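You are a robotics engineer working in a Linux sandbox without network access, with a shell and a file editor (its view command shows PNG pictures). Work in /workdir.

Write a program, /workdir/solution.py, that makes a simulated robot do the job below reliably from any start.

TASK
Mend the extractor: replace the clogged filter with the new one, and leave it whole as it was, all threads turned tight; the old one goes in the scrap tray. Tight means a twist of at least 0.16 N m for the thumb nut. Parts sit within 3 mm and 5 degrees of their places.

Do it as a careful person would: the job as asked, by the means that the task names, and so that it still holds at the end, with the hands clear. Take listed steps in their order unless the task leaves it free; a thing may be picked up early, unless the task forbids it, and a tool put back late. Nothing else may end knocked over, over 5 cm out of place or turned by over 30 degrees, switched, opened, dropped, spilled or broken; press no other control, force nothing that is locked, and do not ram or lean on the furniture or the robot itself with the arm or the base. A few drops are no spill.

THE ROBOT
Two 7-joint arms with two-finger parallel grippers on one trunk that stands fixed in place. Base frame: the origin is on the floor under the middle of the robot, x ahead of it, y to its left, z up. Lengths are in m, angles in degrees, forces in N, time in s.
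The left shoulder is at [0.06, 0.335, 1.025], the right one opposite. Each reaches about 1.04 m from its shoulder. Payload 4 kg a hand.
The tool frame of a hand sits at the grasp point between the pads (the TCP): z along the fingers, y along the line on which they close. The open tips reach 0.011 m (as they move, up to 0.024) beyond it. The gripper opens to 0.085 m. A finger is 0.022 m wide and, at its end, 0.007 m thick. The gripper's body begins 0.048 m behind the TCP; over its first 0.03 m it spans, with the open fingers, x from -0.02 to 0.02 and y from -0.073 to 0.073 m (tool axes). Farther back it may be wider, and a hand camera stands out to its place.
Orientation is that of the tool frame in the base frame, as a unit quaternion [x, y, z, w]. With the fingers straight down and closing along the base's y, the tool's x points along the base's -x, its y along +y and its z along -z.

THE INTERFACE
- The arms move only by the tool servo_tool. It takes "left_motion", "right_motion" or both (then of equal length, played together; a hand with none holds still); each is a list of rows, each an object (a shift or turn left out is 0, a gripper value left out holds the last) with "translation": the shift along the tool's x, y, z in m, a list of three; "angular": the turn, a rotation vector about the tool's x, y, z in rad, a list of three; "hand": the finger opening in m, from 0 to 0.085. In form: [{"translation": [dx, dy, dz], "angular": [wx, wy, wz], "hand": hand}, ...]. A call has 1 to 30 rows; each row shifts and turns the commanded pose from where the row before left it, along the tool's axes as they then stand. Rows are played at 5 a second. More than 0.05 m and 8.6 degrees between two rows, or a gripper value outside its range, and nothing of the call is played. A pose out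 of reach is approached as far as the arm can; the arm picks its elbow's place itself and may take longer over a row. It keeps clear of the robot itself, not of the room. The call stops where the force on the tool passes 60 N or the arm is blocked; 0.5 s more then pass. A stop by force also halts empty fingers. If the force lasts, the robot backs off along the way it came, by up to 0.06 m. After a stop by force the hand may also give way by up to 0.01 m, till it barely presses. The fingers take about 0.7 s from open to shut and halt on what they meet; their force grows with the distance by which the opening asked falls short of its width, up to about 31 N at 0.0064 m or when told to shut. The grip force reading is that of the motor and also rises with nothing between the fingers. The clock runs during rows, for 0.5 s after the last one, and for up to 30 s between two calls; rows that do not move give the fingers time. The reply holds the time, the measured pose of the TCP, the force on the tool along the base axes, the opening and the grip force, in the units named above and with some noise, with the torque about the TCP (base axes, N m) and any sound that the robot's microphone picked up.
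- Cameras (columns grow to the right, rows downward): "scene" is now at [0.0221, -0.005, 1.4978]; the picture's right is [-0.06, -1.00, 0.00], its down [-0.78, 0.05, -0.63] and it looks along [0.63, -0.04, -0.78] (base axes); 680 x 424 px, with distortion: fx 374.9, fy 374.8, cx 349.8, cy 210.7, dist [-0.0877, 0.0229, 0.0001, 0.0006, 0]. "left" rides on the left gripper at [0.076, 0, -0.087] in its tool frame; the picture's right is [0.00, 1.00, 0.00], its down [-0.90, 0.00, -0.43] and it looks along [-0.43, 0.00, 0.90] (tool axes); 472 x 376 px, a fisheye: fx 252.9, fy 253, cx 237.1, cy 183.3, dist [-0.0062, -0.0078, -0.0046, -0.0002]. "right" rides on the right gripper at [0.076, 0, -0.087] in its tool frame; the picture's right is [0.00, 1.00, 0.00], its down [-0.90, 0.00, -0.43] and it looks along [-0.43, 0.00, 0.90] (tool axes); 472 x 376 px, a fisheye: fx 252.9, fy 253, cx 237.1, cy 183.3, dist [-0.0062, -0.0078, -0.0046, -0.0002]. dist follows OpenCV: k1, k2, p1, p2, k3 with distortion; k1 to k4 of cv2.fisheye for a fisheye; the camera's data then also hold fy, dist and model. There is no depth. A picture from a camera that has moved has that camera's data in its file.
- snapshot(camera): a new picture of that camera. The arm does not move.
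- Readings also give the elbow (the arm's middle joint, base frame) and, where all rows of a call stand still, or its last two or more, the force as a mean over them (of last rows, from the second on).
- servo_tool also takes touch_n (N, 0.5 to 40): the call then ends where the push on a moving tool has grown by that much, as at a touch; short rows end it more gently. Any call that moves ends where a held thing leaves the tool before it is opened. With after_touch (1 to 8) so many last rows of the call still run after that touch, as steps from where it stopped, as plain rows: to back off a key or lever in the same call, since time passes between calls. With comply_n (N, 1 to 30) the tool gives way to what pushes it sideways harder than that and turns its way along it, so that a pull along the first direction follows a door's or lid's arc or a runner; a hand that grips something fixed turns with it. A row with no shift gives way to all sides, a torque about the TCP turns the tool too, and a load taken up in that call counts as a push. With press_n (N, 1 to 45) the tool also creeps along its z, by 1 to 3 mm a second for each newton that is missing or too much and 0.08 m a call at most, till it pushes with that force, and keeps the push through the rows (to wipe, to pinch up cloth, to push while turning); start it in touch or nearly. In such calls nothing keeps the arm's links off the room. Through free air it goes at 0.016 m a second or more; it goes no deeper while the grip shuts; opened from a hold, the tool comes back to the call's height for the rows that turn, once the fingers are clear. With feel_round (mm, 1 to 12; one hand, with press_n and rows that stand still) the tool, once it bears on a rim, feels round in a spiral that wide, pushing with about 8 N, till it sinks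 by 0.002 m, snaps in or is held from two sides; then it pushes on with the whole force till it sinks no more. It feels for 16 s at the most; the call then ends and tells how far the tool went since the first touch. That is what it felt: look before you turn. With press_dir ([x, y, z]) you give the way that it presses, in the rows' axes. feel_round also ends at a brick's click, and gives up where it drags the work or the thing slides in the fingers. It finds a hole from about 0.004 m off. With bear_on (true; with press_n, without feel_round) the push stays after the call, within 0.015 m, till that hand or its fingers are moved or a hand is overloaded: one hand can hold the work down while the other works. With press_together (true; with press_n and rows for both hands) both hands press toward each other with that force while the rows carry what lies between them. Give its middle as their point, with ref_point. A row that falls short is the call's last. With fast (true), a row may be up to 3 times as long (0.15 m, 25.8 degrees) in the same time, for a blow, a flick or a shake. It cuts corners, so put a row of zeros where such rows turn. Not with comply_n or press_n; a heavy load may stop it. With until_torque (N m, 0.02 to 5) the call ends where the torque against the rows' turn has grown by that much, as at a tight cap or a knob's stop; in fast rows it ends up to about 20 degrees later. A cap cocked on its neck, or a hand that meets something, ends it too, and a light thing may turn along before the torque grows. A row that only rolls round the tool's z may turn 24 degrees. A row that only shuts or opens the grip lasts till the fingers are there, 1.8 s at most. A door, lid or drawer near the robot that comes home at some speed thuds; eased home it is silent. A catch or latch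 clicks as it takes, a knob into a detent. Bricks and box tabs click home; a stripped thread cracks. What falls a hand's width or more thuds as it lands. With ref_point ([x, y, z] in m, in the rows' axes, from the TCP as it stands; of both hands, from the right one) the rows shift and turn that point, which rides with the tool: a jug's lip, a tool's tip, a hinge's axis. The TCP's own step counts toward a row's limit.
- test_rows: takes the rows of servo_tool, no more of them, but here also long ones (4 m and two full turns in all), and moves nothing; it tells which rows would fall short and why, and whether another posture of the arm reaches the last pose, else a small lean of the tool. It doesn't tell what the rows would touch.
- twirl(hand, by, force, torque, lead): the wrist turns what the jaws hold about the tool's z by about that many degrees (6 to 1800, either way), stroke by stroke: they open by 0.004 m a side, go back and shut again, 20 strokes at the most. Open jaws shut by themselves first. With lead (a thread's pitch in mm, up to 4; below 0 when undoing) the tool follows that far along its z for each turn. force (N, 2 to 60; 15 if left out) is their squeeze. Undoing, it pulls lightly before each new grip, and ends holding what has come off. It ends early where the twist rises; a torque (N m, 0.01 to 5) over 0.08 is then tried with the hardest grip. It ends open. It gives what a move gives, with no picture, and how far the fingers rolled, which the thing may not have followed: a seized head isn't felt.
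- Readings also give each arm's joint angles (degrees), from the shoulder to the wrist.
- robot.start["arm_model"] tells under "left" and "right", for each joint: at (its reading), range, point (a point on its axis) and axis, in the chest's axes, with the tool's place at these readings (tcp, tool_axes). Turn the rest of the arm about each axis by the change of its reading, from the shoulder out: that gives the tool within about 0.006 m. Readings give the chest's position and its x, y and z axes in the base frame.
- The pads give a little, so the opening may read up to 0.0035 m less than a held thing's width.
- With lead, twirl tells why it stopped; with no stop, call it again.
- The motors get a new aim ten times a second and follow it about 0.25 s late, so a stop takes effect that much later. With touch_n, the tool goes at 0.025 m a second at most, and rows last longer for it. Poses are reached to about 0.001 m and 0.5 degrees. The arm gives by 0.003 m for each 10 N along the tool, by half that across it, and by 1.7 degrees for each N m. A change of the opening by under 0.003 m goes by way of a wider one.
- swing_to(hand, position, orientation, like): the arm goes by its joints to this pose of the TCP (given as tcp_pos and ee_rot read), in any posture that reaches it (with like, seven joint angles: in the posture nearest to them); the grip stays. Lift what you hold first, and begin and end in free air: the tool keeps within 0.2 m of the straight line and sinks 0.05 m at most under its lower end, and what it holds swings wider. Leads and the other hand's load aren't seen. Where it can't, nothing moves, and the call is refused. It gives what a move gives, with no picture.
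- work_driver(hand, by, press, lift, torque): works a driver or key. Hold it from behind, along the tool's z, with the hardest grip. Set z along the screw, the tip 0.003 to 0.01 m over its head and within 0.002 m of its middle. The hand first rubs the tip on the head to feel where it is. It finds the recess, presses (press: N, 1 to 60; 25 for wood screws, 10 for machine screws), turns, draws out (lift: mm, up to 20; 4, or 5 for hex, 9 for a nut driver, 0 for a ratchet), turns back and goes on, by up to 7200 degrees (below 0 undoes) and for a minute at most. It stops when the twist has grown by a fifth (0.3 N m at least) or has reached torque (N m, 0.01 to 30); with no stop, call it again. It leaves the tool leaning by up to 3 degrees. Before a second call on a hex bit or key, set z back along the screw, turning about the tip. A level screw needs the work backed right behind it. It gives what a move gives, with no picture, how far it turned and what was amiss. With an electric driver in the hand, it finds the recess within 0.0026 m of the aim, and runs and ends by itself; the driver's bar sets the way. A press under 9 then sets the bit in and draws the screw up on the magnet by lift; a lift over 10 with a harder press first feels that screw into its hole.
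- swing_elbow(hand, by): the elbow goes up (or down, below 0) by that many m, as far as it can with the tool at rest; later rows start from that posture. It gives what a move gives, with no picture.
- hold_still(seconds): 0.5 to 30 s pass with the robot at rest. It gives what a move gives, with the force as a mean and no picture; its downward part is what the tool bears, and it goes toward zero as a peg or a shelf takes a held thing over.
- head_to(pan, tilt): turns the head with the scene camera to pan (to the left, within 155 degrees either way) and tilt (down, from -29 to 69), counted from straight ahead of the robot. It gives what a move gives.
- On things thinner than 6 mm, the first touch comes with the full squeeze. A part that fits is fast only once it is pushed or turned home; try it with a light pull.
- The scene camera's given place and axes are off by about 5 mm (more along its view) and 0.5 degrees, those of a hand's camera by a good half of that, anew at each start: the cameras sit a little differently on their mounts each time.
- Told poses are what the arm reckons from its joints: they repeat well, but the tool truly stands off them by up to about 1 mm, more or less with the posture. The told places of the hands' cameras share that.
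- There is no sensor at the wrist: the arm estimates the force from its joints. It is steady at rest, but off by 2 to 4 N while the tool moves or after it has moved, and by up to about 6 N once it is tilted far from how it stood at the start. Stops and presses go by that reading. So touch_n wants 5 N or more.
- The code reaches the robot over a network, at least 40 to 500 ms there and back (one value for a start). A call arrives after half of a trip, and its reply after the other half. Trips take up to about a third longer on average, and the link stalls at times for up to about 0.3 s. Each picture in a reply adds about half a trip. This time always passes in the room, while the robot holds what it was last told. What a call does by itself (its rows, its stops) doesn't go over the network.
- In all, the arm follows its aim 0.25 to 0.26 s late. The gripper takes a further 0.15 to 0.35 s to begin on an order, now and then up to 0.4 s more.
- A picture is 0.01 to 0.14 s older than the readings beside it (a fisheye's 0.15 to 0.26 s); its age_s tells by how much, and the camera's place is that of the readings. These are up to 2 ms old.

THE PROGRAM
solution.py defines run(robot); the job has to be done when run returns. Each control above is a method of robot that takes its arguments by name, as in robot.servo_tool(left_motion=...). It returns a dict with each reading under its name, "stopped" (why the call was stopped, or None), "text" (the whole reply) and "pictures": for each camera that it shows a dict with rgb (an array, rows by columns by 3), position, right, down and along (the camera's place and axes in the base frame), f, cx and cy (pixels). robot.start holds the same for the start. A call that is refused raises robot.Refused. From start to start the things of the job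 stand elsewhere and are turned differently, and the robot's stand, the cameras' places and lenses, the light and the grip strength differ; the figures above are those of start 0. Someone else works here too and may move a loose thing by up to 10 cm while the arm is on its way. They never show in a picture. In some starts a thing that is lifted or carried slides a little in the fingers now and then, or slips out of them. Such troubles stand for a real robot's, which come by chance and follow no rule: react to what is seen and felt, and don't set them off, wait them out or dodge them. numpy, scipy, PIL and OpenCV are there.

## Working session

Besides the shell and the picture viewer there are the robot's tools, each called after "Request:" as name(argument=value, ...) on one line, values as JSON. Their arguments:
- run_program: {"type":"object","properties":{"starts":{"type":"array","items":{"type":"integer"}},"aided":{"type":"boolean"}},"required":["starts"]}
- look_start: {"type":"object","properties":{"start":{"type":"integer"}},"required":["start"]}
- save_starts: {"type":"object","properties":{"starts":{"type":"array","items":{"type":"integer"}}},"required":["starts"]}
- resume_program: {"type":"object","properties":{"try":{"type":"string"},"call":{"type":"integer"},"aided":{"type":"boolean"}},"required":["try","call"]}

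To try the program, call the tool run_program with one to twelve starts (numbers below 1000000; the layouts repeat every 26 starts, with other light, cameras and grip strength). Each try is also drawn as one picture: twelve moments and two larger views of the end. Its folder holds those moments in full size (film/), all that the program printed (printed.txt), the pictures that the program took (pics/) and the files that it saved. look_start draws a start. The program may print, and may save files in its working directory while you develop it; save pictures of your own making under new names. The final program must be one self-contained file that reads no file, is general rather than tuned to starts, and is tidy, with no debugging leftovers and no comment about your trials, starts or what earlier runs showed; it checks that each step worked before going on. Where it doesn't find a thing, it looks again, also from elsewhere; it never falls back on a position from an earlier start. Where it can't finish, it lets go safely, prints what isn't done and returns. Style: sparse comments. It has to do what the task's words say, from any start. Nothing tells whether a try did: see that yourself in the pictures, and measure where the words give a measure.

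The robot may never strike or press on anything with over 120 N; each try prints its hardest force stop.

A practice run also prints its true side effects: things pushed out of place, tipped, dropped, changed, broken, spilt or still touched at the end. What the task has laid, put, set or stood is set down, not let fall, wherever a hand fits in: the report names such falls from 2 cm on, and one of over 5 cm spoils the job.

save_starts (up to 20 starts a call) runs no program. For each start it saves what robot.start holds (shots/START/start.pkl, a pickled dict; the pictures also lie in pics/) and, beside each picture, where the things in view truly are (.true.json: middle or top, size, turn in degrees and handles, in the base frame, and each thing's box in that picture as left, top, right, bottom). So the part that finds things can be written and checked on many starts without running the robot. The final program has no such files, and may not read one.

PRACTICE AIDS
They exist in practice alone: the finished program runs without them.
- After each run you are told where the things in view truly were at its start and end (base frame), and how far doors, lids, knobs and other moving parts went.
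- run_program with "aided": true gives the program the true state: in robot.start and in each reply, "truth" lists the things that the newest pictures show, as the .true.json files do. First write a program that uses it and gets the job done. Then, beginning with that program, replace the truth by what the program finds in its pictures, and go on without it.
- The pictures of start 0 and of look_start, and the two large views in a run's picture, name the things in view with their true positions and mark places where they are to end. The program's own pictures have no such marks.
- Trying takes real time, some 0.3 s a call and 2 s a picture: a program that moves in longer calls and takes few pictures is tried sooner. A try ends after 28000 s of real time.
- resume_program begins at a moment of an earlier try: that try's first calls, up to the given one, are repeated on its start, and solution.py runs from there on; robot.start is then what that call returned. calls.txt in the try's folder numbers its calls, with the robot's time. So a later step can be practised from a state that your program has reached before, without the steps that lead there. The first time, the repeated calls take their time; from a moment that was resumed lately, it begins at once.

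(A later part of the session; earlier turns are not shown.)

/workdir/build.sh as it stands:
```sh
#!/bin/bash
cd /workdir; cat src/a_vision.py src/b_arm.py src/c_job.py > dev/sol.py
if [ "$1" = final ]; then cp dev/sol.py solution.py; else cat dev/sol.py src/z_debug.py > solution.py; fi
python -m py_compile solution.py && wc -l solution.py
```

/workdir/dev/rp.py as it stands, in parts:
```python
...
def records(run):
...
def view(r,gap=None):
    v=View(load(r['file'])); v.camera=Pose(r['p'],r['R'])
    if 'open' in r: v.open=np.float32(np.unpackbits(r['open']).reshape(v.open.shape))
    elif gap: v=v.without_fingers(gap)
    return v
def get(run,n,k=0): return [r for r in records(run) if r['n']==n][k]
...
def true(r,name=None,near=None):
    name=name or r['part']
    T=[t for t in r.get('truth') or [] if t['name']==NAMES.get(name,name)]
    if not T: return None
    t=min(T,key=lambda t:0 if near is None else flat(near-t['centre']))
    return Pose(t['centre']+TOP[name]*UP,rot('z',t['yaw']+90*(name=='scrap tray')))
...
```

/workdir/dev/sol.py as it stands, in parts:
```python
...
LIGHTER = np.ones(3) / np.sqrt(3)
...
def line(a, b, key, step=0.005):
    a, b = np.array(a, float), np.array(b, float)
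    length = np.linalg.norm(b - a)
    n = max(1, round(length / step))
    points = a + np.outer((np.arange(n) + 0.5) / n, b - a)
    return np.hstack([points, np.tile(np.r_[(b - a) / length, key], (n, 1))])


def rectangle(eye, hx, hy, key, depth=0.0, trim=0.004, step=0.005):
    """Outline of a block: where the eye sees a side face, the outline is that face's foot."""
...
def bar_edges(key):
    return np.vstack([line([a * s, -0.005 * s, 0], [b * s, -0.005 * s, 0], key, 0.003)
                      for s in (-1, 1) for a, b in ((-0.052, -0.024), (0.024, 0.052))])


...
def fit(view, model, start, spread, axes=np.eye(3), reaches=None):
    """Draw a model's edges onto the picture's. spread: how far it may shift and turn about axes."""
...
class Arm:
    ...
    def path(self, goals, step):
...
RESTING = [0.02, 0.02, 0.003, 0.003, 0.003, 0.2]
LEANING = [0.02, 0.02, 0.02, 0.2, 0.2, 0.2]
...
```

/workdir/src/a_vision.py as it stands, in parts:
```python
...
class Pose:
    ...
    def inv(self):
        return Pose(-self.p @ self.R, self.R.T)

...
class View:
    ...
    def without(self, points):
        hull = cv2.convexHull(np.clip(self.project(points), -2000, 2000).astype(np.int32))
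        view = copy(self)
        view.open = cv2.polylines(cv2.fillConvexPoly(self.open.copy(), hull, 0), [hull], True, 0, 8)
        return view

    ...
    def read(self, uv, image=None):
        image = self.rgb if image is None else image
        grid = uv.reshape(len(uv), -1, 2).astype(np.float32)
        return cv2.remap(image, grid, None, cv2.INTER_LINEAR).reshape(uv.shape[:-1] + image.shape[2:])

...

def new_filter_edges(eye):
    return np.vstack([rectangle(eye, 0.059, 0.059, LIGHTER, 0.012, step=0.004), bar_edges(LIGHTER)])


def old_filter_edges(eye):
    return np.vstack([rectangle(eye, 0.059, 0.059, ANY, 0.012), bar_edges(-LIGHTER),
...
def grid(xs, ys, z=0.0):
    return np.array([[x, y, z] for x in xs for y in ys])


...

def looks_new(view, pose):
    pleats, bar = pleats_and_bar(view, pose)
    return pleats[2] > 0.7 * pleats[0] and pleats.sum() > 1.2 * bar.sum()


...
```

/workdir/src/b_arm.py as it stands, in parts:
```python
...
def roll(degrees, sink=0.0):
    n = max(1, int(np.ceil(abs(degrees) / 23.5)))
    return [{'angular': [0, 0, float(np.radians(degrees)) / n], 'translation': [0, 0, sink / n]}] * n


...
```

View /workdir/dev/m.png

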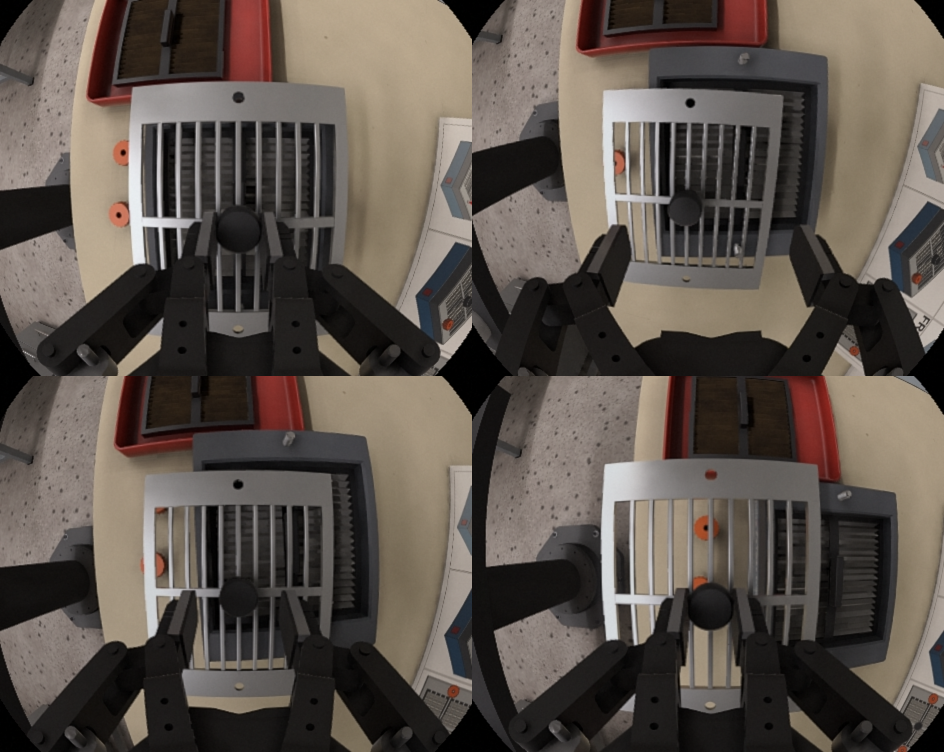

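```bash
cd /workdir && cat > dev/t22.py <<'E'
import sys; sys.path[:0]=['dev']
from rp import *
import time
def ends(k,x=0.054): return np.vstack([line([x*s,a*s,0],[x*s,b*s,0],k,0.004) for s in (-1,1) for a,b in ((-0.05,-0.008),(0.008,0.05))])
def sides(k,y=0.054,st=0.008): return np.vstack([line([0.05*s,y*s,0],[-0.05*s,y*s,0],k,st) for s in (-1,1)])
M={'outer':lambda e:rectangle(e,0.059,0.059,LIGHTER,0.012,step=0.004),'bar':lambda e:bar_edges(LIGHTER),'ends':lambda e:ends(-LIGHTER),'sides':lambda e:sides(-LIGHTER),'s53':lambda e:sides(-LIGHTER,0.053),'now':new_filter_edges}
for run in ('013_start0','013_start3','013_start16','013_start22'):
    seen=set()
    for r in records(run):
        if 'got' not in r or r['part']!='new filter': continue
        v=view(r); T=true(r)
        if not v.fisheye or T is None: continue
        key=(tuple(np.round(T.p,2)),tuple(np.round(v.camera.p*30)))
        if key in seen: continue
        seen.add(key)
        t=[t for t in r['truth'] if t['name']=='new filter'][0]
        f=fit(v,new_filter_edges,T,RESTING if not t.get('tilt') else LEANING)
        print(run,r['n'],t['centre'],t.get('tilt'),'camz %.2f'%v.camera.p[2],'err',np.round((f.pose.p-T.p)*1000,1),'seen %.2f'%f.seen,{k:round(fit(v,m,f.pose,[0.0002]*3+[0.001]*3).score,2) for k,m in M.items()})
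E
python dev/t22.py | cut -c1-220
```

```text
013_start0 183 [0.57, -0.232, 0.752] 0 camz 1.00 err [-0.6  0.3 -0.1] seen 1.00 {'outer': 0.99, 'bar': 0.66, 'ends': 0.61, 'sides': 0.04, 's53': 0.48, 'now': 0.91}
013_start0 186 [0.57, -0.232, 0.752] 0 camz 0.89 err [-0.3  0.   0. ] seen 0.77 {'outer': 0.95, 'bar': 0.21, 'ends': 0.78, 'sides': 0.0, 's53': 0.2, 'now': 0.71}
013_start0 285 [0.724, -0.107, 0.752] 0 camz 1.00 err [-0.1  0.3  0.3] seen 1.00 {'outer': 0.92, 'bar': 0.59, 'ends': 0.77, 'sides': 0.02, 's53': 0.43, 'now': 0.84}
013_start0 288 [0.724, -0.107, 0.752] 0 camz 0.90 err [ 0.3 -0.2  0.1] seen 0.76 {'outer': 0.95, 'bar': 0.5, 'ends': 0.83, 'sides': 0.0, 's53': 0.21, 'now': 0.8}
013_start0 390 [0.724, -0.101, 0.752] 0 camz 1.00 err [ 0.1 -0.2 -0.1] seen 1.00 {'outer': 0.91, 'bar': 0.69, 'ends': 0.72, 'sides': 0.07, 's53': 0.61, 'now': 0.85}
013_start0 393 [0.724, -0.101, 0.752] 0 camz 1.00 err [-0.  -0.1  0.2] seen 1.00 {'outer': 0.91, 'bar': 0.54, 'ends': 0.59, 'sides': 0.04, 's53': 0.49, 'now': 0.82}
013_start0 396 [0.724, -0.101, 0.752] 0 camz 0.89 err [ 0.5 -0.3  0.1] seen 0.78 {'outer': 0.85, 'bar': 0.46, 'ends': 0.73, 'sides': 0.0, 's53': 0.21, 'now': 0.72}
013_start0 510 [0.725, -0.113, 0.752] 0 camz 1.00 err [-0.6  0.1  0.8] seen 1.00 {'outer': 0.96, 'bar': 0.63, 'ends': 0.49, 'sides': 0.02, 's53': 0.4, 'now': 0.87}
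013_start0 608 [0.646, 0.045, 0.804] 0 camz 1.00 err [ 0.4  2.9 -0.5] seen 1.00 {'outer': 0.62, 'bar': 0.57, 'ends': 0.0, 'sides': 0.48, 's53': 0.37, 'now': 0.61}
013_start0 611 [0.646, 0.045, 0.804] 0 camz 1.00 err [0.5 2.  1.1] seen 1.00 {'outer': 0.59, 'bar': 0.49, 'ends': 0.2, 'sides': 0.48, 's53': 0.26, 'now': 0.56}
013_start0 614 [0.646, 0.045, 0.804] 0 camz 0.96 err [0.4 1.1 0.7] seen 0.80 {'outer': 0.67, 'bar': 0.7, 'ends': 0.14, 'sides': 0.48, 's53': 0.2, 'now': 0.67}
013_start0 617 [0.646, 0.045, 0.804] 0 camz 0.94 err [0.4 0.8 0.8] seen 0.78 {'outer': 0.64, 'bar': 0.51, 'ends': 0.05, 'sides': 0.47, 's53': 0.16, 'now': 0.59}
013_start0 681 [0.662, 0.045, 0.819] 14 camz 1.00 err [-0.1  0.7  4.9] seen 0.95 {'outer': 0.48, 'bar': 0.22, 'ends': 0.13, 'sides': 0.42, 's53': 0.52, 'now': 0.41}
013_start0 687 [0.662, 0.045, 0.819] 14 camz 1.00 err [0.1 1.1 2.7] seen 0.91 {'outer': 0.49, 'bar': 0.45, 'ends': 0.03, 'sides': 0.05, 's53': 0.31, 'now': 0.48}
013_start0 690 [0.662, 0.045, 0.819] 14 camz 1.05 err [-4.3  1.5  8.8] seen 0.85 {'outer': 0.65, 'bar': 0.84, 'ends': 0.16, 'sides': 0.01, 's53': 0.16, 'now': 0.69}
013_start0 693 [0.662, 0.045, 0.819] 14 camz 1.00 err [1.1 1.4 4.4] seen 0.93 {'outer': 0.47, 'bar': 0.24, 'ends': 0.12, 'sides': 0.28, 's53': 0.47, 'now': 0.41}
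013_start0 696 [0.662, 0.045, 0.819] 14 camz 1.00 err [ 0.4  0.3 -1.3] seen 0.60 {'outer': 0.42, 'bar': 0.89, 'ends': 0.33, 'sides': 0.3, 's53': 0.58, 'now': 0.61}
013_start0 699 [0.662, 0.045, 0.819] 14 camz 1.05 err [  5.2  -9.6 -20.7] seen 0.76 {'outer': 0.65, 'bar': 0.43, 'ends': 0.13, 'sides': 0.29, 's53': 0.08, 'now': 0.57}
013_start0 702 [0.662, 0.045, 0.819] 14 camz 0.99 err [-0.1  0.5  0.6] seen 0.42 {'outer': 0.59, 'bar': 0.85, 'ends': 0.44, 'sides': 0.0, 's53': 0.0, 'now': 0.67}
013_start0 708 [0.662, 0.045, 0.819] 14 camz 1.05 err [-0.1 -1.2  3.7] seen 0.65 {'outer': 0.62, 'bar': 0.41, 'ends': 0.28, 'sides': 0.4, 's53': 0.44, 'now': 0.57}
013_start0 714 [0.662, 0.045, 0.819] 14 camz 1.05 err [1.4 1.3 9.3] seen 0.99 {'outer': 0.57, 'bar': 0.44, 'ends': 0.28, 'sides': 0.41, 's53': 0.65, 'now': 0.53}
013_start0 732 [0.662, 0.045, 0.819] 14 camz 1.05 err [  4.9  -6.4 -19.1] seen 0.79 {'outer': 0.71, 'bar': 0.25, 'ends': 0.41, 'sides': 0.15, 's53': 0.05, 'now': 0.56}
013_start0 735 [0.662, 0.045, 0.819] 14 camz 1.05 err [ 2.3 -3.  17.6] seen 0.63 {'outer': 0.67, 'bar': 0.43, 'ends': 0.05, 'sides': 0.2, 's53': 0.52, 'now': 0.61}
013_start3 180 [0.611, -0.206, 0.752] 0 camz 1.00 err [0.4 0.6 0.1] seen 1.00 {'outer': 0.98, 'bar': 0.57, 'ends': 0.5, 'sides': 0.12, 's53': 0.54, 'now': 0.88}
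013_start3 183 [0.611, -0.206, 0.752] 0 camz 0.90 err [ 0.3 -0.3  0.3] seen 0.77 {'outer': 0.95, 'bar': 0.12, 'ends': 0.64, 'sides': 0.01, 's53': 0.32, 'now': 0.68}
013_start3 272 [0.697, -0.006, 0.804] 0 camz 1.00 err [ 0.7  0.8 14.4] seen 1.00 {'outer': 0.93, 'bar': 0.55, 'ends': 0.01, 'sides': 0.01, 's53': 0.02, 'now': 0.83}
013_start16 181 [0.714, -0.141, 0.752] 0 camz 1.00 err [ 0.3 -0.1 -1.6] seen 1.00 {'outer': 0.97, 'bar': 0.59, 'ends': 0.44, 'sides': 0.19, 's53': 0.51, 'now': 0.88}
013_start16 184 [0.714, -0.141, 0.752] 0 camz 0.91 err [ 0.7 -0.3 -1.1] seen 0.74 {'outer': 0.96, 'bar': 0.14, 'ends': 0.56, 'sides': 0.0, 's53': 0.25, 'now': 0.68}
013_start16 209 [0.697, 0.095, 0.804] 0 camz 1.00 err [-1.1  1.2  4.7] seen 0.97 {'outer': 0.69, 'bar': 0.13, 'ends': 0.03, 'sides': 0.01, 's53': 0.14, 'now': 0.53}
013_start22 183 [0.759, -0.212, 0.752] 0 camz 1.00 err [ 0.5  0.4 -0.4] seen 1.00 {'outer': 0.99, 'bar': 0.67, 'ends': 0.43, 'sides': 0.29, 's53': 0.64, 'now': 0.91}
013_start22 186 [0.759, -0.212, 0.752] 0 camz 0.90 err [ 0.6  0.2 -0.3] seen 0.78 {'outer': 0.94, 'bar': 0.16, 'ends': 0.8, 'sides': 0.0, 's53': 0.18, 'now': 0.69}
013_start22 254 [0.698, 0.045, 0.804] 0 camz 1.00 err [-0.4  0.5 13.9] seen 0.98 {'outer': 0.95, 'bar': 0.45, 'ends': 0.0, 'sides': 0.0, 's53': 0.01, 'now': 0.82}
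013_start22 260 [0.698, 0.045, 0.804] 0 camz 0.97 err [0.  2.  0.1] seen 0.79 {'outer': 0.79, 'bar': 0.46, 'ends': 0.12, 'sides': 0.35, 's53': 0.46, 'now': 0.68}
013_start22 342 [0.526, -0.303, 0.752] 0 camz 1.00 err [ 4.9  1.  -1.6] seen 1.00 {'outer': 0.92, 'bar': 0.19, 'ends': 0.63, 'sides': 0.16, 's53': 0.15, 'now': 0.73}
013_start22 345 [0.526, -0.303, 0.752] 0 camz 0.91 err [ 1.1  0.3 -0.4] seen 0.76 {'outer': 0.71, 'bar': 0.44, 'ends': 0.6, 'sides': 0.02, 's53': 0.46, 'now': 0.62}
```

```bash
cd /workdir && for s in 3 16; do grep -h 'until_torque\|twirl\| -> ' runs/013_start$s/log.txt | awk '/until_torque/{p=1} p' | sed 's/q3,7//; s/f \[[^]]*\]//; s/(right hand)//; s/(left hand)//' | cut -c1-230; done
```

```text
 722.0 #344     servo r 13 {'until_torque': 0.15} [697.2, -78.7, 832.5]  19.2 -51.4  tz -0.07 gap 0.026 stopped in row 11 : the torque grew by the amount asked 
 752.8 #350     twirl r 0 {'by': 360, 'force': 30, 'torque': 0.27, 'lead': 1.0} [697.6, -78.7, 832.0]  4.8 -109.8  tz 0.07 gap 0.038  [('fingers rolled', 360.0), ('strokes', 3)]
 763.1 #354     servo r 13 {'until_torque': 0.15} [698.2, -79.6, 832.6]  -21.0 104.0  tz -0.07 gap 0.026 stopped in row 3 : the torque grew by the amount asked 
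 792.6 #360     twirl r 0 {'by': 360, 'force': 30, 'torque': 0.27, 'lead': 1.0} [697.6, -78.6, 831.8]  23.5 -104.5  tz -0.01 gap 0.0384  [('fingers rolled', 360.0), ('strokes', 3)]
 808.3 #365     servo r 13 {'until_torque': 0.15} [697.8, -78.1, 831.2]  41.7 -118.8  tz 0.02 gap 0.0252  
 823.4 #371     servo r 13 {'until_torque': 0.15} [698.2, -78.7, 830.9]  15.1 -17.1  tz -0.04 gap 0.0256 stopped in row 9 : the torque grew by the amount asked 
 851.7 #376     twirl r 0 {'by': 360, 'force': 30, 'torque': 0.27, 'lead': 1.0} [697.7, -79.1, 829.7]  3.0 -110.0  tz -0.08 gap 0.0384  [('fingers rolled', 360.0), ('strokes', 3)]
 866.0 #380     servo r 13 {'until_torque': 0.15} [697.7, -78.9, 828.7]  53.6 -115.5  tz 0.0 gap 0.0252  
 877.2 #383     servo r 13 {'until_torque': 0.15} [698.4, -78.2, 829.4]  8.7 27.4  tz -0.24 gap 0.0252 stopped in row 7 : the torque grew by the amount asked 
 893.8 #388     twirl r 0 {'by': 360, 'force': 30, 'torque': 0.27, 'lead': 1.0} [697.6, -78.6, 829.1]  -20.2 51.2  tz -0.05 gap 0.0389 the twist at the wrist rose to the torque asked for [('fingers rolled', 2.0), ('strokes', 2)]
 894.7 #389   -> tighten 1099.265510239708
 901.6 #393   -> nut_rise -0.0001719459271142254
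 973.2 #436     servo l 13 {'until_torque': 0.15} [696.4, 67.3, 833.8]  -40.3 135.5  tz 0.03 gap 0.0256  
 986.9 #439     servo l 13 {'until_torque': 0.15} [696.1, 67.2, 832.1]  -40.7 135.4  tz -0.08 gap 0.0252  
1000.4 #442     servo l 13 {'until_torque': 0.15} [696.2, 67.2, 831.1]  -40.3 135.5  tz -0.06 gap 0.026  
1014.9 #447     servo l 13 {'until_torque': 0.15} [696.1, 67.4, 830.4]  -45.7 134.3  tz -0.01 gap 0.026  
1030.6 #452     servo l 13 {'until_torque': 0.15} [696.1, 67.4, 829.8]  -37.7 136.4  tz 0.07 gap 0.0252  
1044.0 #455     servo l 13 {'until_torque': 0.15} [695.9, 67.5, 829.0]  -52.4 132.6  tz 0.03 gap 0.026  
1059.4 #461     servo l 13 {'until_torque': 0.15} [695.3, 67.3, 829.4]  -43.3 134.9  tz -0.01 gap 0.026  
1073.8 #465     servo l 13 {'until_torque': 0.15} [695.9, 67.3, 828.9]  -19.9 81.2  tz -0.21 gap 0.0252 stopped in row 12 : the torque grew by the amount asked 
1093.0 #471     twirl l 0 {'by': 360, 'force': 30, 'torque': 0.27, 'lead': 1.0} [696.2, 67.5, 828.2]  43.1 -32.3  tz -0.08 gap 0.0384 the twist at the wrist rose to the torque asked for [('fingers rolled', 2.0), ('strokes', 2)]
1093.9 #472   -> tighten 2179.8124374440176
1100.4 #476   -> nut_rise -0.00048416306024778866
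 736.9 #312     servo l 13 {'until_torque': 0.15} [695.9, 22.0, 831.5]  -36.9 137.4  tz 0.06 gap 0.0255  
 746.5 #315     servo l 13 {'until_torque': 0.15} [697.3, 23.0, 831.1]  21.5 -100.9  tz 0.02 gap 0.0255 stopped in row 3 : the torque grew by the amount asked 
 776.6 #321     twirl l 0 {'by': 360, 'force': 30, 'torque': 0.27, 'lead': 1.0} [697.2, 22.3, 829.3]  -20.5 120.0  tz 0.06 gap 0.0389  [('fingers rolled', 360.0), ('strokes', 3)]
 790.9 #325     servo l 13 {'until_torque': 0.15} [697.9, 22.5, 830.3]  -36.4 137.2  tz 0.02 gap 0.0252  
 808.6 #331     servo l 13 {'until_torque': 0.15} [697.2, 21.5, 829.8]  -5.0 0.9  tz 0.05 gap 0.0259 stopped in row 8 : the torque grew by the amount asked 
 838.1 #337     twirl l 0 {'by': 360, 'force': 30, 'torque': 0.27, 'lead': 1.0} [696.3, 21.7, 828.2]  -4.4 123.1  tz 0.13 gap 0.0389  [('fingers rolled', 360.0), ('strokes', 3)]
 852.4 #341     servo l 13 {'until_torque': 0.15} [697.0, 21.9, 828.9]  -31.2 138.2  tz 0.12 gap 0.0252  
 866.7 #344     servo l 13 {'until_torque': 0.15} [696.5, 22.1, 827.5]  -40.9 136.2  tz -0.01 gap 0.0255  
 881.0 #350     servo l 13 {'until_torque': 0.15} [696.9, 22.5, 827.2]  1.7 -62.4  tz 0.14 gap 0.0259 stopped in row 5 : the torque grew by the amount asked 
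 902.8 #355     twirl l 0 {'by': 360, 'force': 30, 'torque': 0.27, 'lead': 1.0} [696.2, 21.9, 826.6]  -5.0 3.5  tz 0.04 gap 0.0392 the twist at the wrist rose to the torque asked for [('fingers rolled', 93.0), ('strokes', 3)]
 904.9 #356   -> tighten 1361.697211582823
 912.1 #360   -> nut_rise -1.178910197852101e-05
 979.1 #399     servo l 13 {'until_torque': 0.15} [698.4, 169.2, 832.4]  23.9 -67.9  tz 0.08 gap 0.0259 stopped in row 4 : the torque grew by the amount asked 
1008.3 #405     twirl l 0 {'by': 360, 'force': 30, 'torque': 0.27, 'lead': 1.0} [698.5, 168.1, 831.7]  -29.0 123.8  tz 0.05 gap 0.0389  [('fingers rolled', 360.0), ('strokes', 3)]
1018.7 #409     servo l 13 {'until_torque': 0.15} [697.9, 168.4, 831.9]  30.0 -70.6  tz 0.12 gap 0.0255 stopped in row 4 : the torque grew by the amount asked 
1047.1 #414     twirl l 0 {'by': 360, 'force': 30, 'torque': 0.27, 'lead': 1.0} [698.1, 168.1, 831.7]  -29.1 124.0  tz -0.05 gap 0.0385  [('fingers rolled', 360.0), ('strokes', 3)]
1057.5 #418     servo l 13 {'until_torque': 0.15} [697.6, 167.5, 831.8]  16.3 -74.4  tz -0.03 gap 0.0259 stopped in row 4 : the torque grew by the amount asked 
1087.7 #424     twirl l 0 {'by': 360, 'force': 30, 'torque': 0.27, 'lead': 1.0} [697.8, 167.9, 830.4]  -31.2 123.3  tz 0.02 gap 0.0389  [('fingers rolled', 360.0), ('strokes', 3)]
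1102.9 #430     servo l 13 {'until_torque': 0.15} [696.6, 167.8, 830.4]  -53.9 135.4  tz -0.05 gap 0.0252  
1116.2 #433     servo l 13 {'until_torque': 0.15} [696.9, 167.8, 829.2]  -52.0 135.8  tz -0.01 gap 0.0259  
1130.7 #437     servo l 13 {'until_torque': 0.15} [695.9, 167.8, 829.2]  -58.8 134.6  tz 0.04 gap 0.0259  
1144.6 #443     servo l 13 {'until_torque': 0.15} [698.7, 167.8, 827.9]  -12.4 4.8  tz -0.17 gap 0.0252 stopped in row 8 : the torque grew by the amount asked 
1163.8 #449     twirl l 0 {'by': 360, 'force': 30, 'torque': 0.27, 'lead': 1.0} [699.0, 168.9, 827.4]  26.2 -29.6  tz -0.07 gap 0.0385 the twist at the wrist rose to the torque asked for [('fingers rolled', 1.0), ('strokes', 2)]
1164.8 #450   -> tighten 1106.5642464351176
1171.9 #454   -> nut_rise 0.00012138037410824865
```

```bash
cd /workdir && cp -r src dev/src_013 && python - <<'E'
import re
def sub(f,a,b,n=1):
    s=open(f).read(); assert s.count(a)>=1,(f,a); assert n!=1 or s.count(a)==1,(f,a,s.count(a)); open(f,'w').write(s.replace(a,b))
A,B,C='src/a_vision.py','src/b_arm.py','src/c_job.py'
sub(A,'''def new_filter_edges(eye):
    return np.vstack([rectangle(eye, 0.059, 0.059, LIGHTER, 0.012, step=0.004), bar_edges(LIGHTER)])
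''','''def new_filter_edges(eye):
    ends = [line([0.054 * s, a * s, 0], [0.054 * s, b * s, 0], -LIGHTER, 0.004)
            for s in (-1, 1) for a, b in ((-0.05, -0.008), (0.008, 0.05)) if eye[2] < 0.4]
    return np.vstack([rectangle(eye, 0.059, 0.059, LIGHTER, 0.012, step=0.004), bar_edges(LIGHTER), *ends])
''')
sub(A,'''def looks_new(view, pose):''','''def same_pleats(first, second, corners):
    """Whether the pleats within these corners of the first view stand alike in the second."""
    def ripple(view):
        slope = np.abs(cv2.Sobel(cv2.GaussianBlur(np.log(view.rgb.mean(-1) + 4), (0, 0), 0.8), -1, 0, 1))
        return slope - cv2.GaussianBlur(slope, (0, 0), 3)

    inside = cv2.erode(first.open - first.without(corners).open, np.ones((17, 17))) > 0
    a, b = ripple(first)[inside], ripple(second)
    match = [np.corrcoef(a, np.roll(b, shift, 0)[inside])[0, 1] for shift in range(-9, 10)]
    return max(match[8:11]) >= max(*match, 0.3)


def looks_new(view, pose):''')
E
./build.sh; cat > dev/t23.py <<'E'
import sys; sys.path[:0]=['dev']
from rp import *
def ripple(view):
    slope = np.abs(cv2.Sobel(cv2.GaussianBlur(np.log(view.rgb.mean(-1) + 4), (0, 0), 0.8), -1, 0, 1))
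    return slope - cv2.GaussianBlur(slope, (0, 0), 3)
for run in sys.argv[1:]:
    L=open(f'runs/{run}/log.txt').read().split('\n')
    ups=[int(l.split('#')[1].split()[0]) for l in L if 'take_up right new' in l]
    last=None
    for r in records(run):
        if 'held' not in r or r['part']!='new filter': continue
        v=view(r,r['gap']); tip=Pose(*r['tip']); T=true(r); t=[t for t in r['truth'] if t['name']=='new filter'][0]
        u=max(k for k in ups if k<r['n'])
        if u!=last: ref,last,corners,h0=v,u,tip@Pose(*r['held'])@grid((-.055,.055),(-.055,.055)),tip.inv()@T.p; t0=np.degrees(np.arccos(-tip.R[2,2])); print('--')
        inside = cv2.erode(ref.open - ref.without(corners).open, np.ones((17, 17))) > 0
        a,b=ripple(ref)[inside],ripple(v)
        m=[np.corrcoef(a, np.roll(b, s, 0)[inside])[0, 1] for s in range(-9, 10)]
        print(run,r['n'],'z%.3f'%T.p[2],'slide',np.round((tip.inv()@T.p-h0)*1000,1),'tilt',t.get('tilt'),'lean %.1f'%(np.degrees(np.arccos(-tip.R[2,2]))-t0),same_pleats(ref,v,corners),np.round(m[8:11],2),'max %.2f @%d'%(max(m),np.argmax(m)-9))
E
python dev/t23.py 013_start0 013_start3 013_start16 013_start22 | cut -c1-170
```

```text
1329 solution.py
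--
013_start0 193 z0.873 slide [0. 0. 0.] tilt 0 lean 0.0 True [0.31 1.   0.31] max 1.00 @0
013_start0 199 z0.840 slide [ 0.5  0.9 -0.1] tilt 0 lean 0.4 True [0.22 0.6  0.25] max 0.60 @0
013_start0 206 z0.834 slide [ 0.4  0.8 -0.4] tilt 0 lean -0.1 True [0.12 0.54 0.25] max 0.54 @0
013_start0 213 z0.847 slide [-0.3  1.1 -0. ] tilt 0 lean 0.5 True [0.23 0.62 0.24] max 0.62 @0
013_start0 226 z0.867 slide [-0.2  1.2  0.1] tilt 2 lean 0.1 False [0.14 0.22 0.2 ] max 0.22 @0
013_start0 236 z0.851 slide [ 0.2  1.1 -0.7] tilt 1 lean -0.6 True [0.22 0.35 0.2 ] max 0.35 @0
013_start0 241 z0.847 slide [ 0.7  1.1 -0.4] tilt 1 lean -0.6 True [0.21 0.39 0.21] max 0.39 @0
013_start0 246 z0.847 slide [ 0.1  0.8 -0.2] tilt 1 lean -0.6 True [0.22 0.4  0.2 ] max 0.40 @0
013_start0 258 z0.874 slide [ 0.6  0.7 -0.9] tilt 10 lean 4.2 True [0.2  0.39 0.14] max 0.39 @0
013_start0 278 z0.799 slide [ 0.8  1.  -0.4] tilt 1 lean -5.0 True [0.17 0.31 0.14] max 0.31 @0
--
013_start0 296 z0.872 slide [0. 0. 0.] tilt 0 lean 0.0 True [0.29 1.   0.29] max 1.00 @0
013_start0 308 z0.840 slide [ 0.   0.7 -0.6] tilt 0 lean -0.2 True [0.25 0.67 0.12] max 0.67 @0
013_start0 314 z0.850 slide [ 0.1 -0.3 -0.5] tilt 0 lean 0.3 True [0.25 0.69 0.14] max 0.69 @0
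013_start0 319 z0.848 slide [-0.4  0.1 -0.2] tilt 1 lean 0.9 True [0.25 0.66 0.12] max 0.66 @0
013_start0 331 z0.867 slide [ 0.9  0.8 -1.4] tilt 9 lean 1.8 True [0.13 0.31 0.04] max 0.31 @0
013_start0 338 z0.851 slide [ 0.8  1.2 -1.2] tilt 2 lean -6.9 False [0.07 0.16 0.03] max 0.16 @0
013_start0 344 z0.846 slide [ 0.6 -0.1 -0.7] tilt 1 lean -6.3 False [0.02 0.16 0.1 ] max 0.16 @0
013_start0 349 z0.850 slide [ 0.9  0.2 -1.2] tilt 2 lean -5.7 False [-0.02  0.18  0.18] max 0.18 @0
013_start0 359 z0.865 slide [ 0.8  0.5 -0.7] tilt 1 lean -6.3 False [-0.09  0.12  0.24] max 0.24 @1
013_start0 366 z0.852 slide [ 1.1  0.5 -1.3] tilt 1 lean -6.9 False [-0.09  0.12  0.24] max 0.24 @1
013_start0 378 z0.866 slide [ 1.5  0.1 -1.4] tilt 1 lean -7.1 False [-0.07  0.15  0.23] max 0.23 @1
013_start0 383 z0.798 slide [ 1.1  0.5 -1.1] tilt 0 lean -7.8 True [-0.11  0.16  0.31] max 0.31 @1
--
013_start0 403 z0.872 slide [0. 0. 0.] tilt 0 lean 0.0 True [0.28 1.   0.28] max 1.00 @0
013_start0 409 z0.840 slide [-0.9  0.4 -0.8] tilt 0 lean -0.0 True [0.28 0.75 0.11] max 0.75 @0
013_start0 415 z0.836 slide [-0.2  0.1 -0.5] tilt 0 lean -0.0 True [0.27 0.75 0.12] max 0.75 @0
013_start0 420 z0.834 slide [-0.3 -0.1 -0.2] tilt 0 lean -0.4 True [0.31 0.88 0.19] max 0.88 @0
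013_start0 436 z0.872 slide [-0.2  0.9 -0.5] tilt 4 lean 0.6 False [0.14 0.11 0.14] max 0.14 @1
013_start0 442 z0.844 slide [-0.4  0.2 -0. ] tilt 3 lean 1.5 False [0.19 0.2  0.15] max 0.20 @0
013_start0 449 z0.842 slide [-1.1  1.  -0.2] tilt 2 lean 0.0 False [0.27 0.29 0.12] max 0.29 @0
013_start0 455 z0.847 slide [-0.8  0.1  0.4] tilt 2 lean 0.6 True [0.34 0.39 0.05] max 0.39 @0
013_start0 468 z0.873 slide [ 0.4 -0.  -1.1] tilt 9 lean 3.9 True [0.25 0.58 0.11] max 0.58 @0
013_start0 474 z0.850 slide [-0.2  0.1 -0.4] tilt 0 lean -5.1 True [0.2  0.49 0.11] max 0.49 @0
013_start0 480 z0.844 slide [ 0.5  0.3 -0.3] tilt 0 lean -4.9 True [0.21 0.55 0.14] max 0.55 @0
013_start0 485 z0.847 slide [-0.5 -0.5 -0.7] tilt 0 lean -4.7 True [0.21 0.51 0.12] max 0.51 @0
013_start0 498 z0.866 slide [-0.3 -0.1 -0.7] tilt 0 lean -4.5 True [0.27 0.47 0.07] max 0.47 @0
013_start0 503 z0.799 slide [ 0.4  0.4 -0.9] tilt 0 lean -4.8 True [0.31 0.59 0.11] max 0.59 @0
--
013_start0 521 z0.872 slide [0. 0. 0.] tilt 0 lean 0.0 True [0.27 1.   0.27] max 1.00 @0
013_start0 527 z0.840 slide [ 0.2 -0.1  0. ] tilt 0 lean -0.2 True [0.26 0.75 0.08] max 0.75 @0
013_start0 534 z0.832 slide [-0.9 -0.3 -0.2] tilt 0 lean -0.1 True [0.29 0.88 0.2 ] max 0.88 @0
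013_start0 540 z0.847 slide [-0.3 -0.5 -0.1] tilt 0 lean -0.2 True [0.26 0.75 0.09] max 0.75 @0
013_start0 550 z0.867 slide [ 0.4 -0.1 -0.1] tilt 2 lean -0.2 True [0.29 0.38 0.13] max 0.38 @0
013_start0 560 z0.850 slide [-0.4 -0.   0. ] tilt 1 lean -0.6 True [0.31 0.37 0.02] max 0.37 @0
013_start0 566 z0.845 slide [-0.7 -0.2 -0.2] tilt 1 lean -0.7 True [0.25 0.54 0.18] max 0.54 @0
013_start0 571 z0.848 slide [-0.3 -0.3  0.1] tilt 1 lean -0.6 True [0.31 0.45 0.  ] max 0.45 @0
013_start0 583 z0.866 slide [-0.5 -0.2 -0.4] tilt 0 lean -0.6 True [ 0.38  0.62 -0.04] max 0.62 @0
013_start0 590 z0.851 slide [-0.4 -0.3 -0.3] tilt 0 lean -0.6 True [ 0.38  0.55 -0.06] max 0.55 @0
--
013_start0 624 z0.872 slide [0. 0. 0.] tilt 0 lean 0.0 True [0.27 1.   0.27] max 1.00 @0
013_start0 630 z0.841 slide [-0.4  0.1  0.4] tilt 0 lean -0.0 True [0.27 0.96 0.25] max 0.96 @0
013_start0 637 z0.833 slide [-0.2  0.8 -0.2] tilt 1 lean 0.4 True [0.15 0.8  0.28] max 0.80 @0
013_start0 644 z0.847 slide [0.1 0.3 0.5] tilt 0 lean 0.3 True [0.28 0.93 0.23] max 0.93 @0
--
013_start3 190 z0.873 slide [0. 0. 0.] tilt 0 lean 0.0 True [0.18 1.   0.18] max 1.00 @0
013_start3 196 z0.839 slide [1.3 0.4 0.5] tilt 0 lean -0.2 True [0.05 0.6  0.25] max 0.60 @0
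013_start3 202 z0.836 slide [1.2 0.2 0.5] tilt 0 lean -0.3 True [0.06 0.61 0.25] max 0.61 @0
013_start3 207 z0.833 slide [1.2 0.3 0.3] tilt 1 lean -0.7 True [0.07 0.59 0.24] max 0.59 @0
013_start3 219 z0.866 slide [0.6 0.3 0.2] tilt 14 lean -6.4 False [0.13 0.07 0.02] max 0.16 @-2
013_start3 226 z0.845 slide [-0.3  0.  -0.6] tilt 2 lean 6.5 False [0.04 0.06 0.05] max 0.11 @-2
013_start3 232 z0.837 slide [-0.1  0.5  0.1] tilt 1 lean 7.5 False [ 0.03 -0.01  0.  ] max 0.16 @-2
013_start3 239 z0.848 slide [ 0.4  0.6 -0.6] tilt 0 lean 7.9 False [0.05 0.02 0.01] max 0.17 @-2
013_start3 253 z0.873 slide [-0.6  0.6 -0.5] tilt 5 lean 10.4 False [0.05 0.06 0.03] max 0.18 @-3
013_start3 259 z0.853 slide [-0.3  0.2 -1.1] tilt 1 lean 7.1 False [ 0.15  0.05 -0.05] max 0.15 @-1
--
013_start16 191 z0.872 slide [0. 0. 0.] tilt 0 lean 0.0 True [0.28 1.   0.28] max 1.00 @0
013_start16 197 z0.841 slide [ 0.7 -0.   0.3] tilt 0 lean 0.1 True [0.14 0.47 0.22] max 0.47 @0
--
013_start22 193 z0.871 slide [0. 0. 0.] tilt 0 lean 0.0 True [0.3  1.   0.32] max 1.00 @0
013_start22 199 z0.841 slide [-0.2 -0.1  0.4] tilt 1 lean -0.3 True [0.18 0.33 0.1 ] max 0.33 @0
013_start22 204 z0.836 slide [ 0.  -0.   0.4] tilt 0 lean 0.5 True [0.15 0.32 0.11] max 0.32 @0
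013_start22 208 z0.834 slide [-0.3 -0.9 -0.5] tilt 0 lean 0.4 True [0.16 0.33 0.1 ] max 0.33 @0
013_start22 219 z0.864 slide [ 0.1 -0.   0.3] tilt 6 lean 2.8 False [0.09 0.17 0.08] max 0.17 @0
013_start22 226 z0.841 slide [ 0.6 -1.1  0.1] tilt 0 lean -3.1 False [0.11 0.19 0.16] max 0.20 @-8
013_start22 232 z0.836 slide [ 0.3 -0.3 -0.3] tilt 0 lean -2.8 False [0.1  0.17 0.16] max 0.21 @-8
013_start22 236 z0.835 slide [ 0.3 -0.3  0.2] tilt 0 lean -2.8 False [0.1  0.18 0.15] max 0.21 @-8
--
013_start22 300 z0.870 slide [0. 0. 0.] tilt 0 lean 0.0 True [0.32 1.   0.33] max 1.00 @0
013_start22 306 z0.840 slide [-0.2 -0.4 -0.4] tilt 0 lean -0.2 True [0.32 0.9  0.31] max 0.90 @0
013_start22 313 z0.835 slide [-0.2  0.2 -0.3] tilt 0 lean -0.3 True [0.33 0.88 0.29] max 0.88 @0
013_start22 317 z0.834 slide [-0.2  0.1 -1. ] tilt 0 lean -0.2 True [0.32 0.87 0.3 ] max 0.87 @0
013_start22 326 z0.865 slide [ 0.4  0.5 -1. ] tilt 2 lean -0.6 True [0.   0.37 0.45] max 0.45 @1
013_start22 334 z0.786 slide [ 0.5 -0.2 -0.8] tilt 0 lean -2.4 True [0.05 0.39 0.35] max 0.39 @0
```

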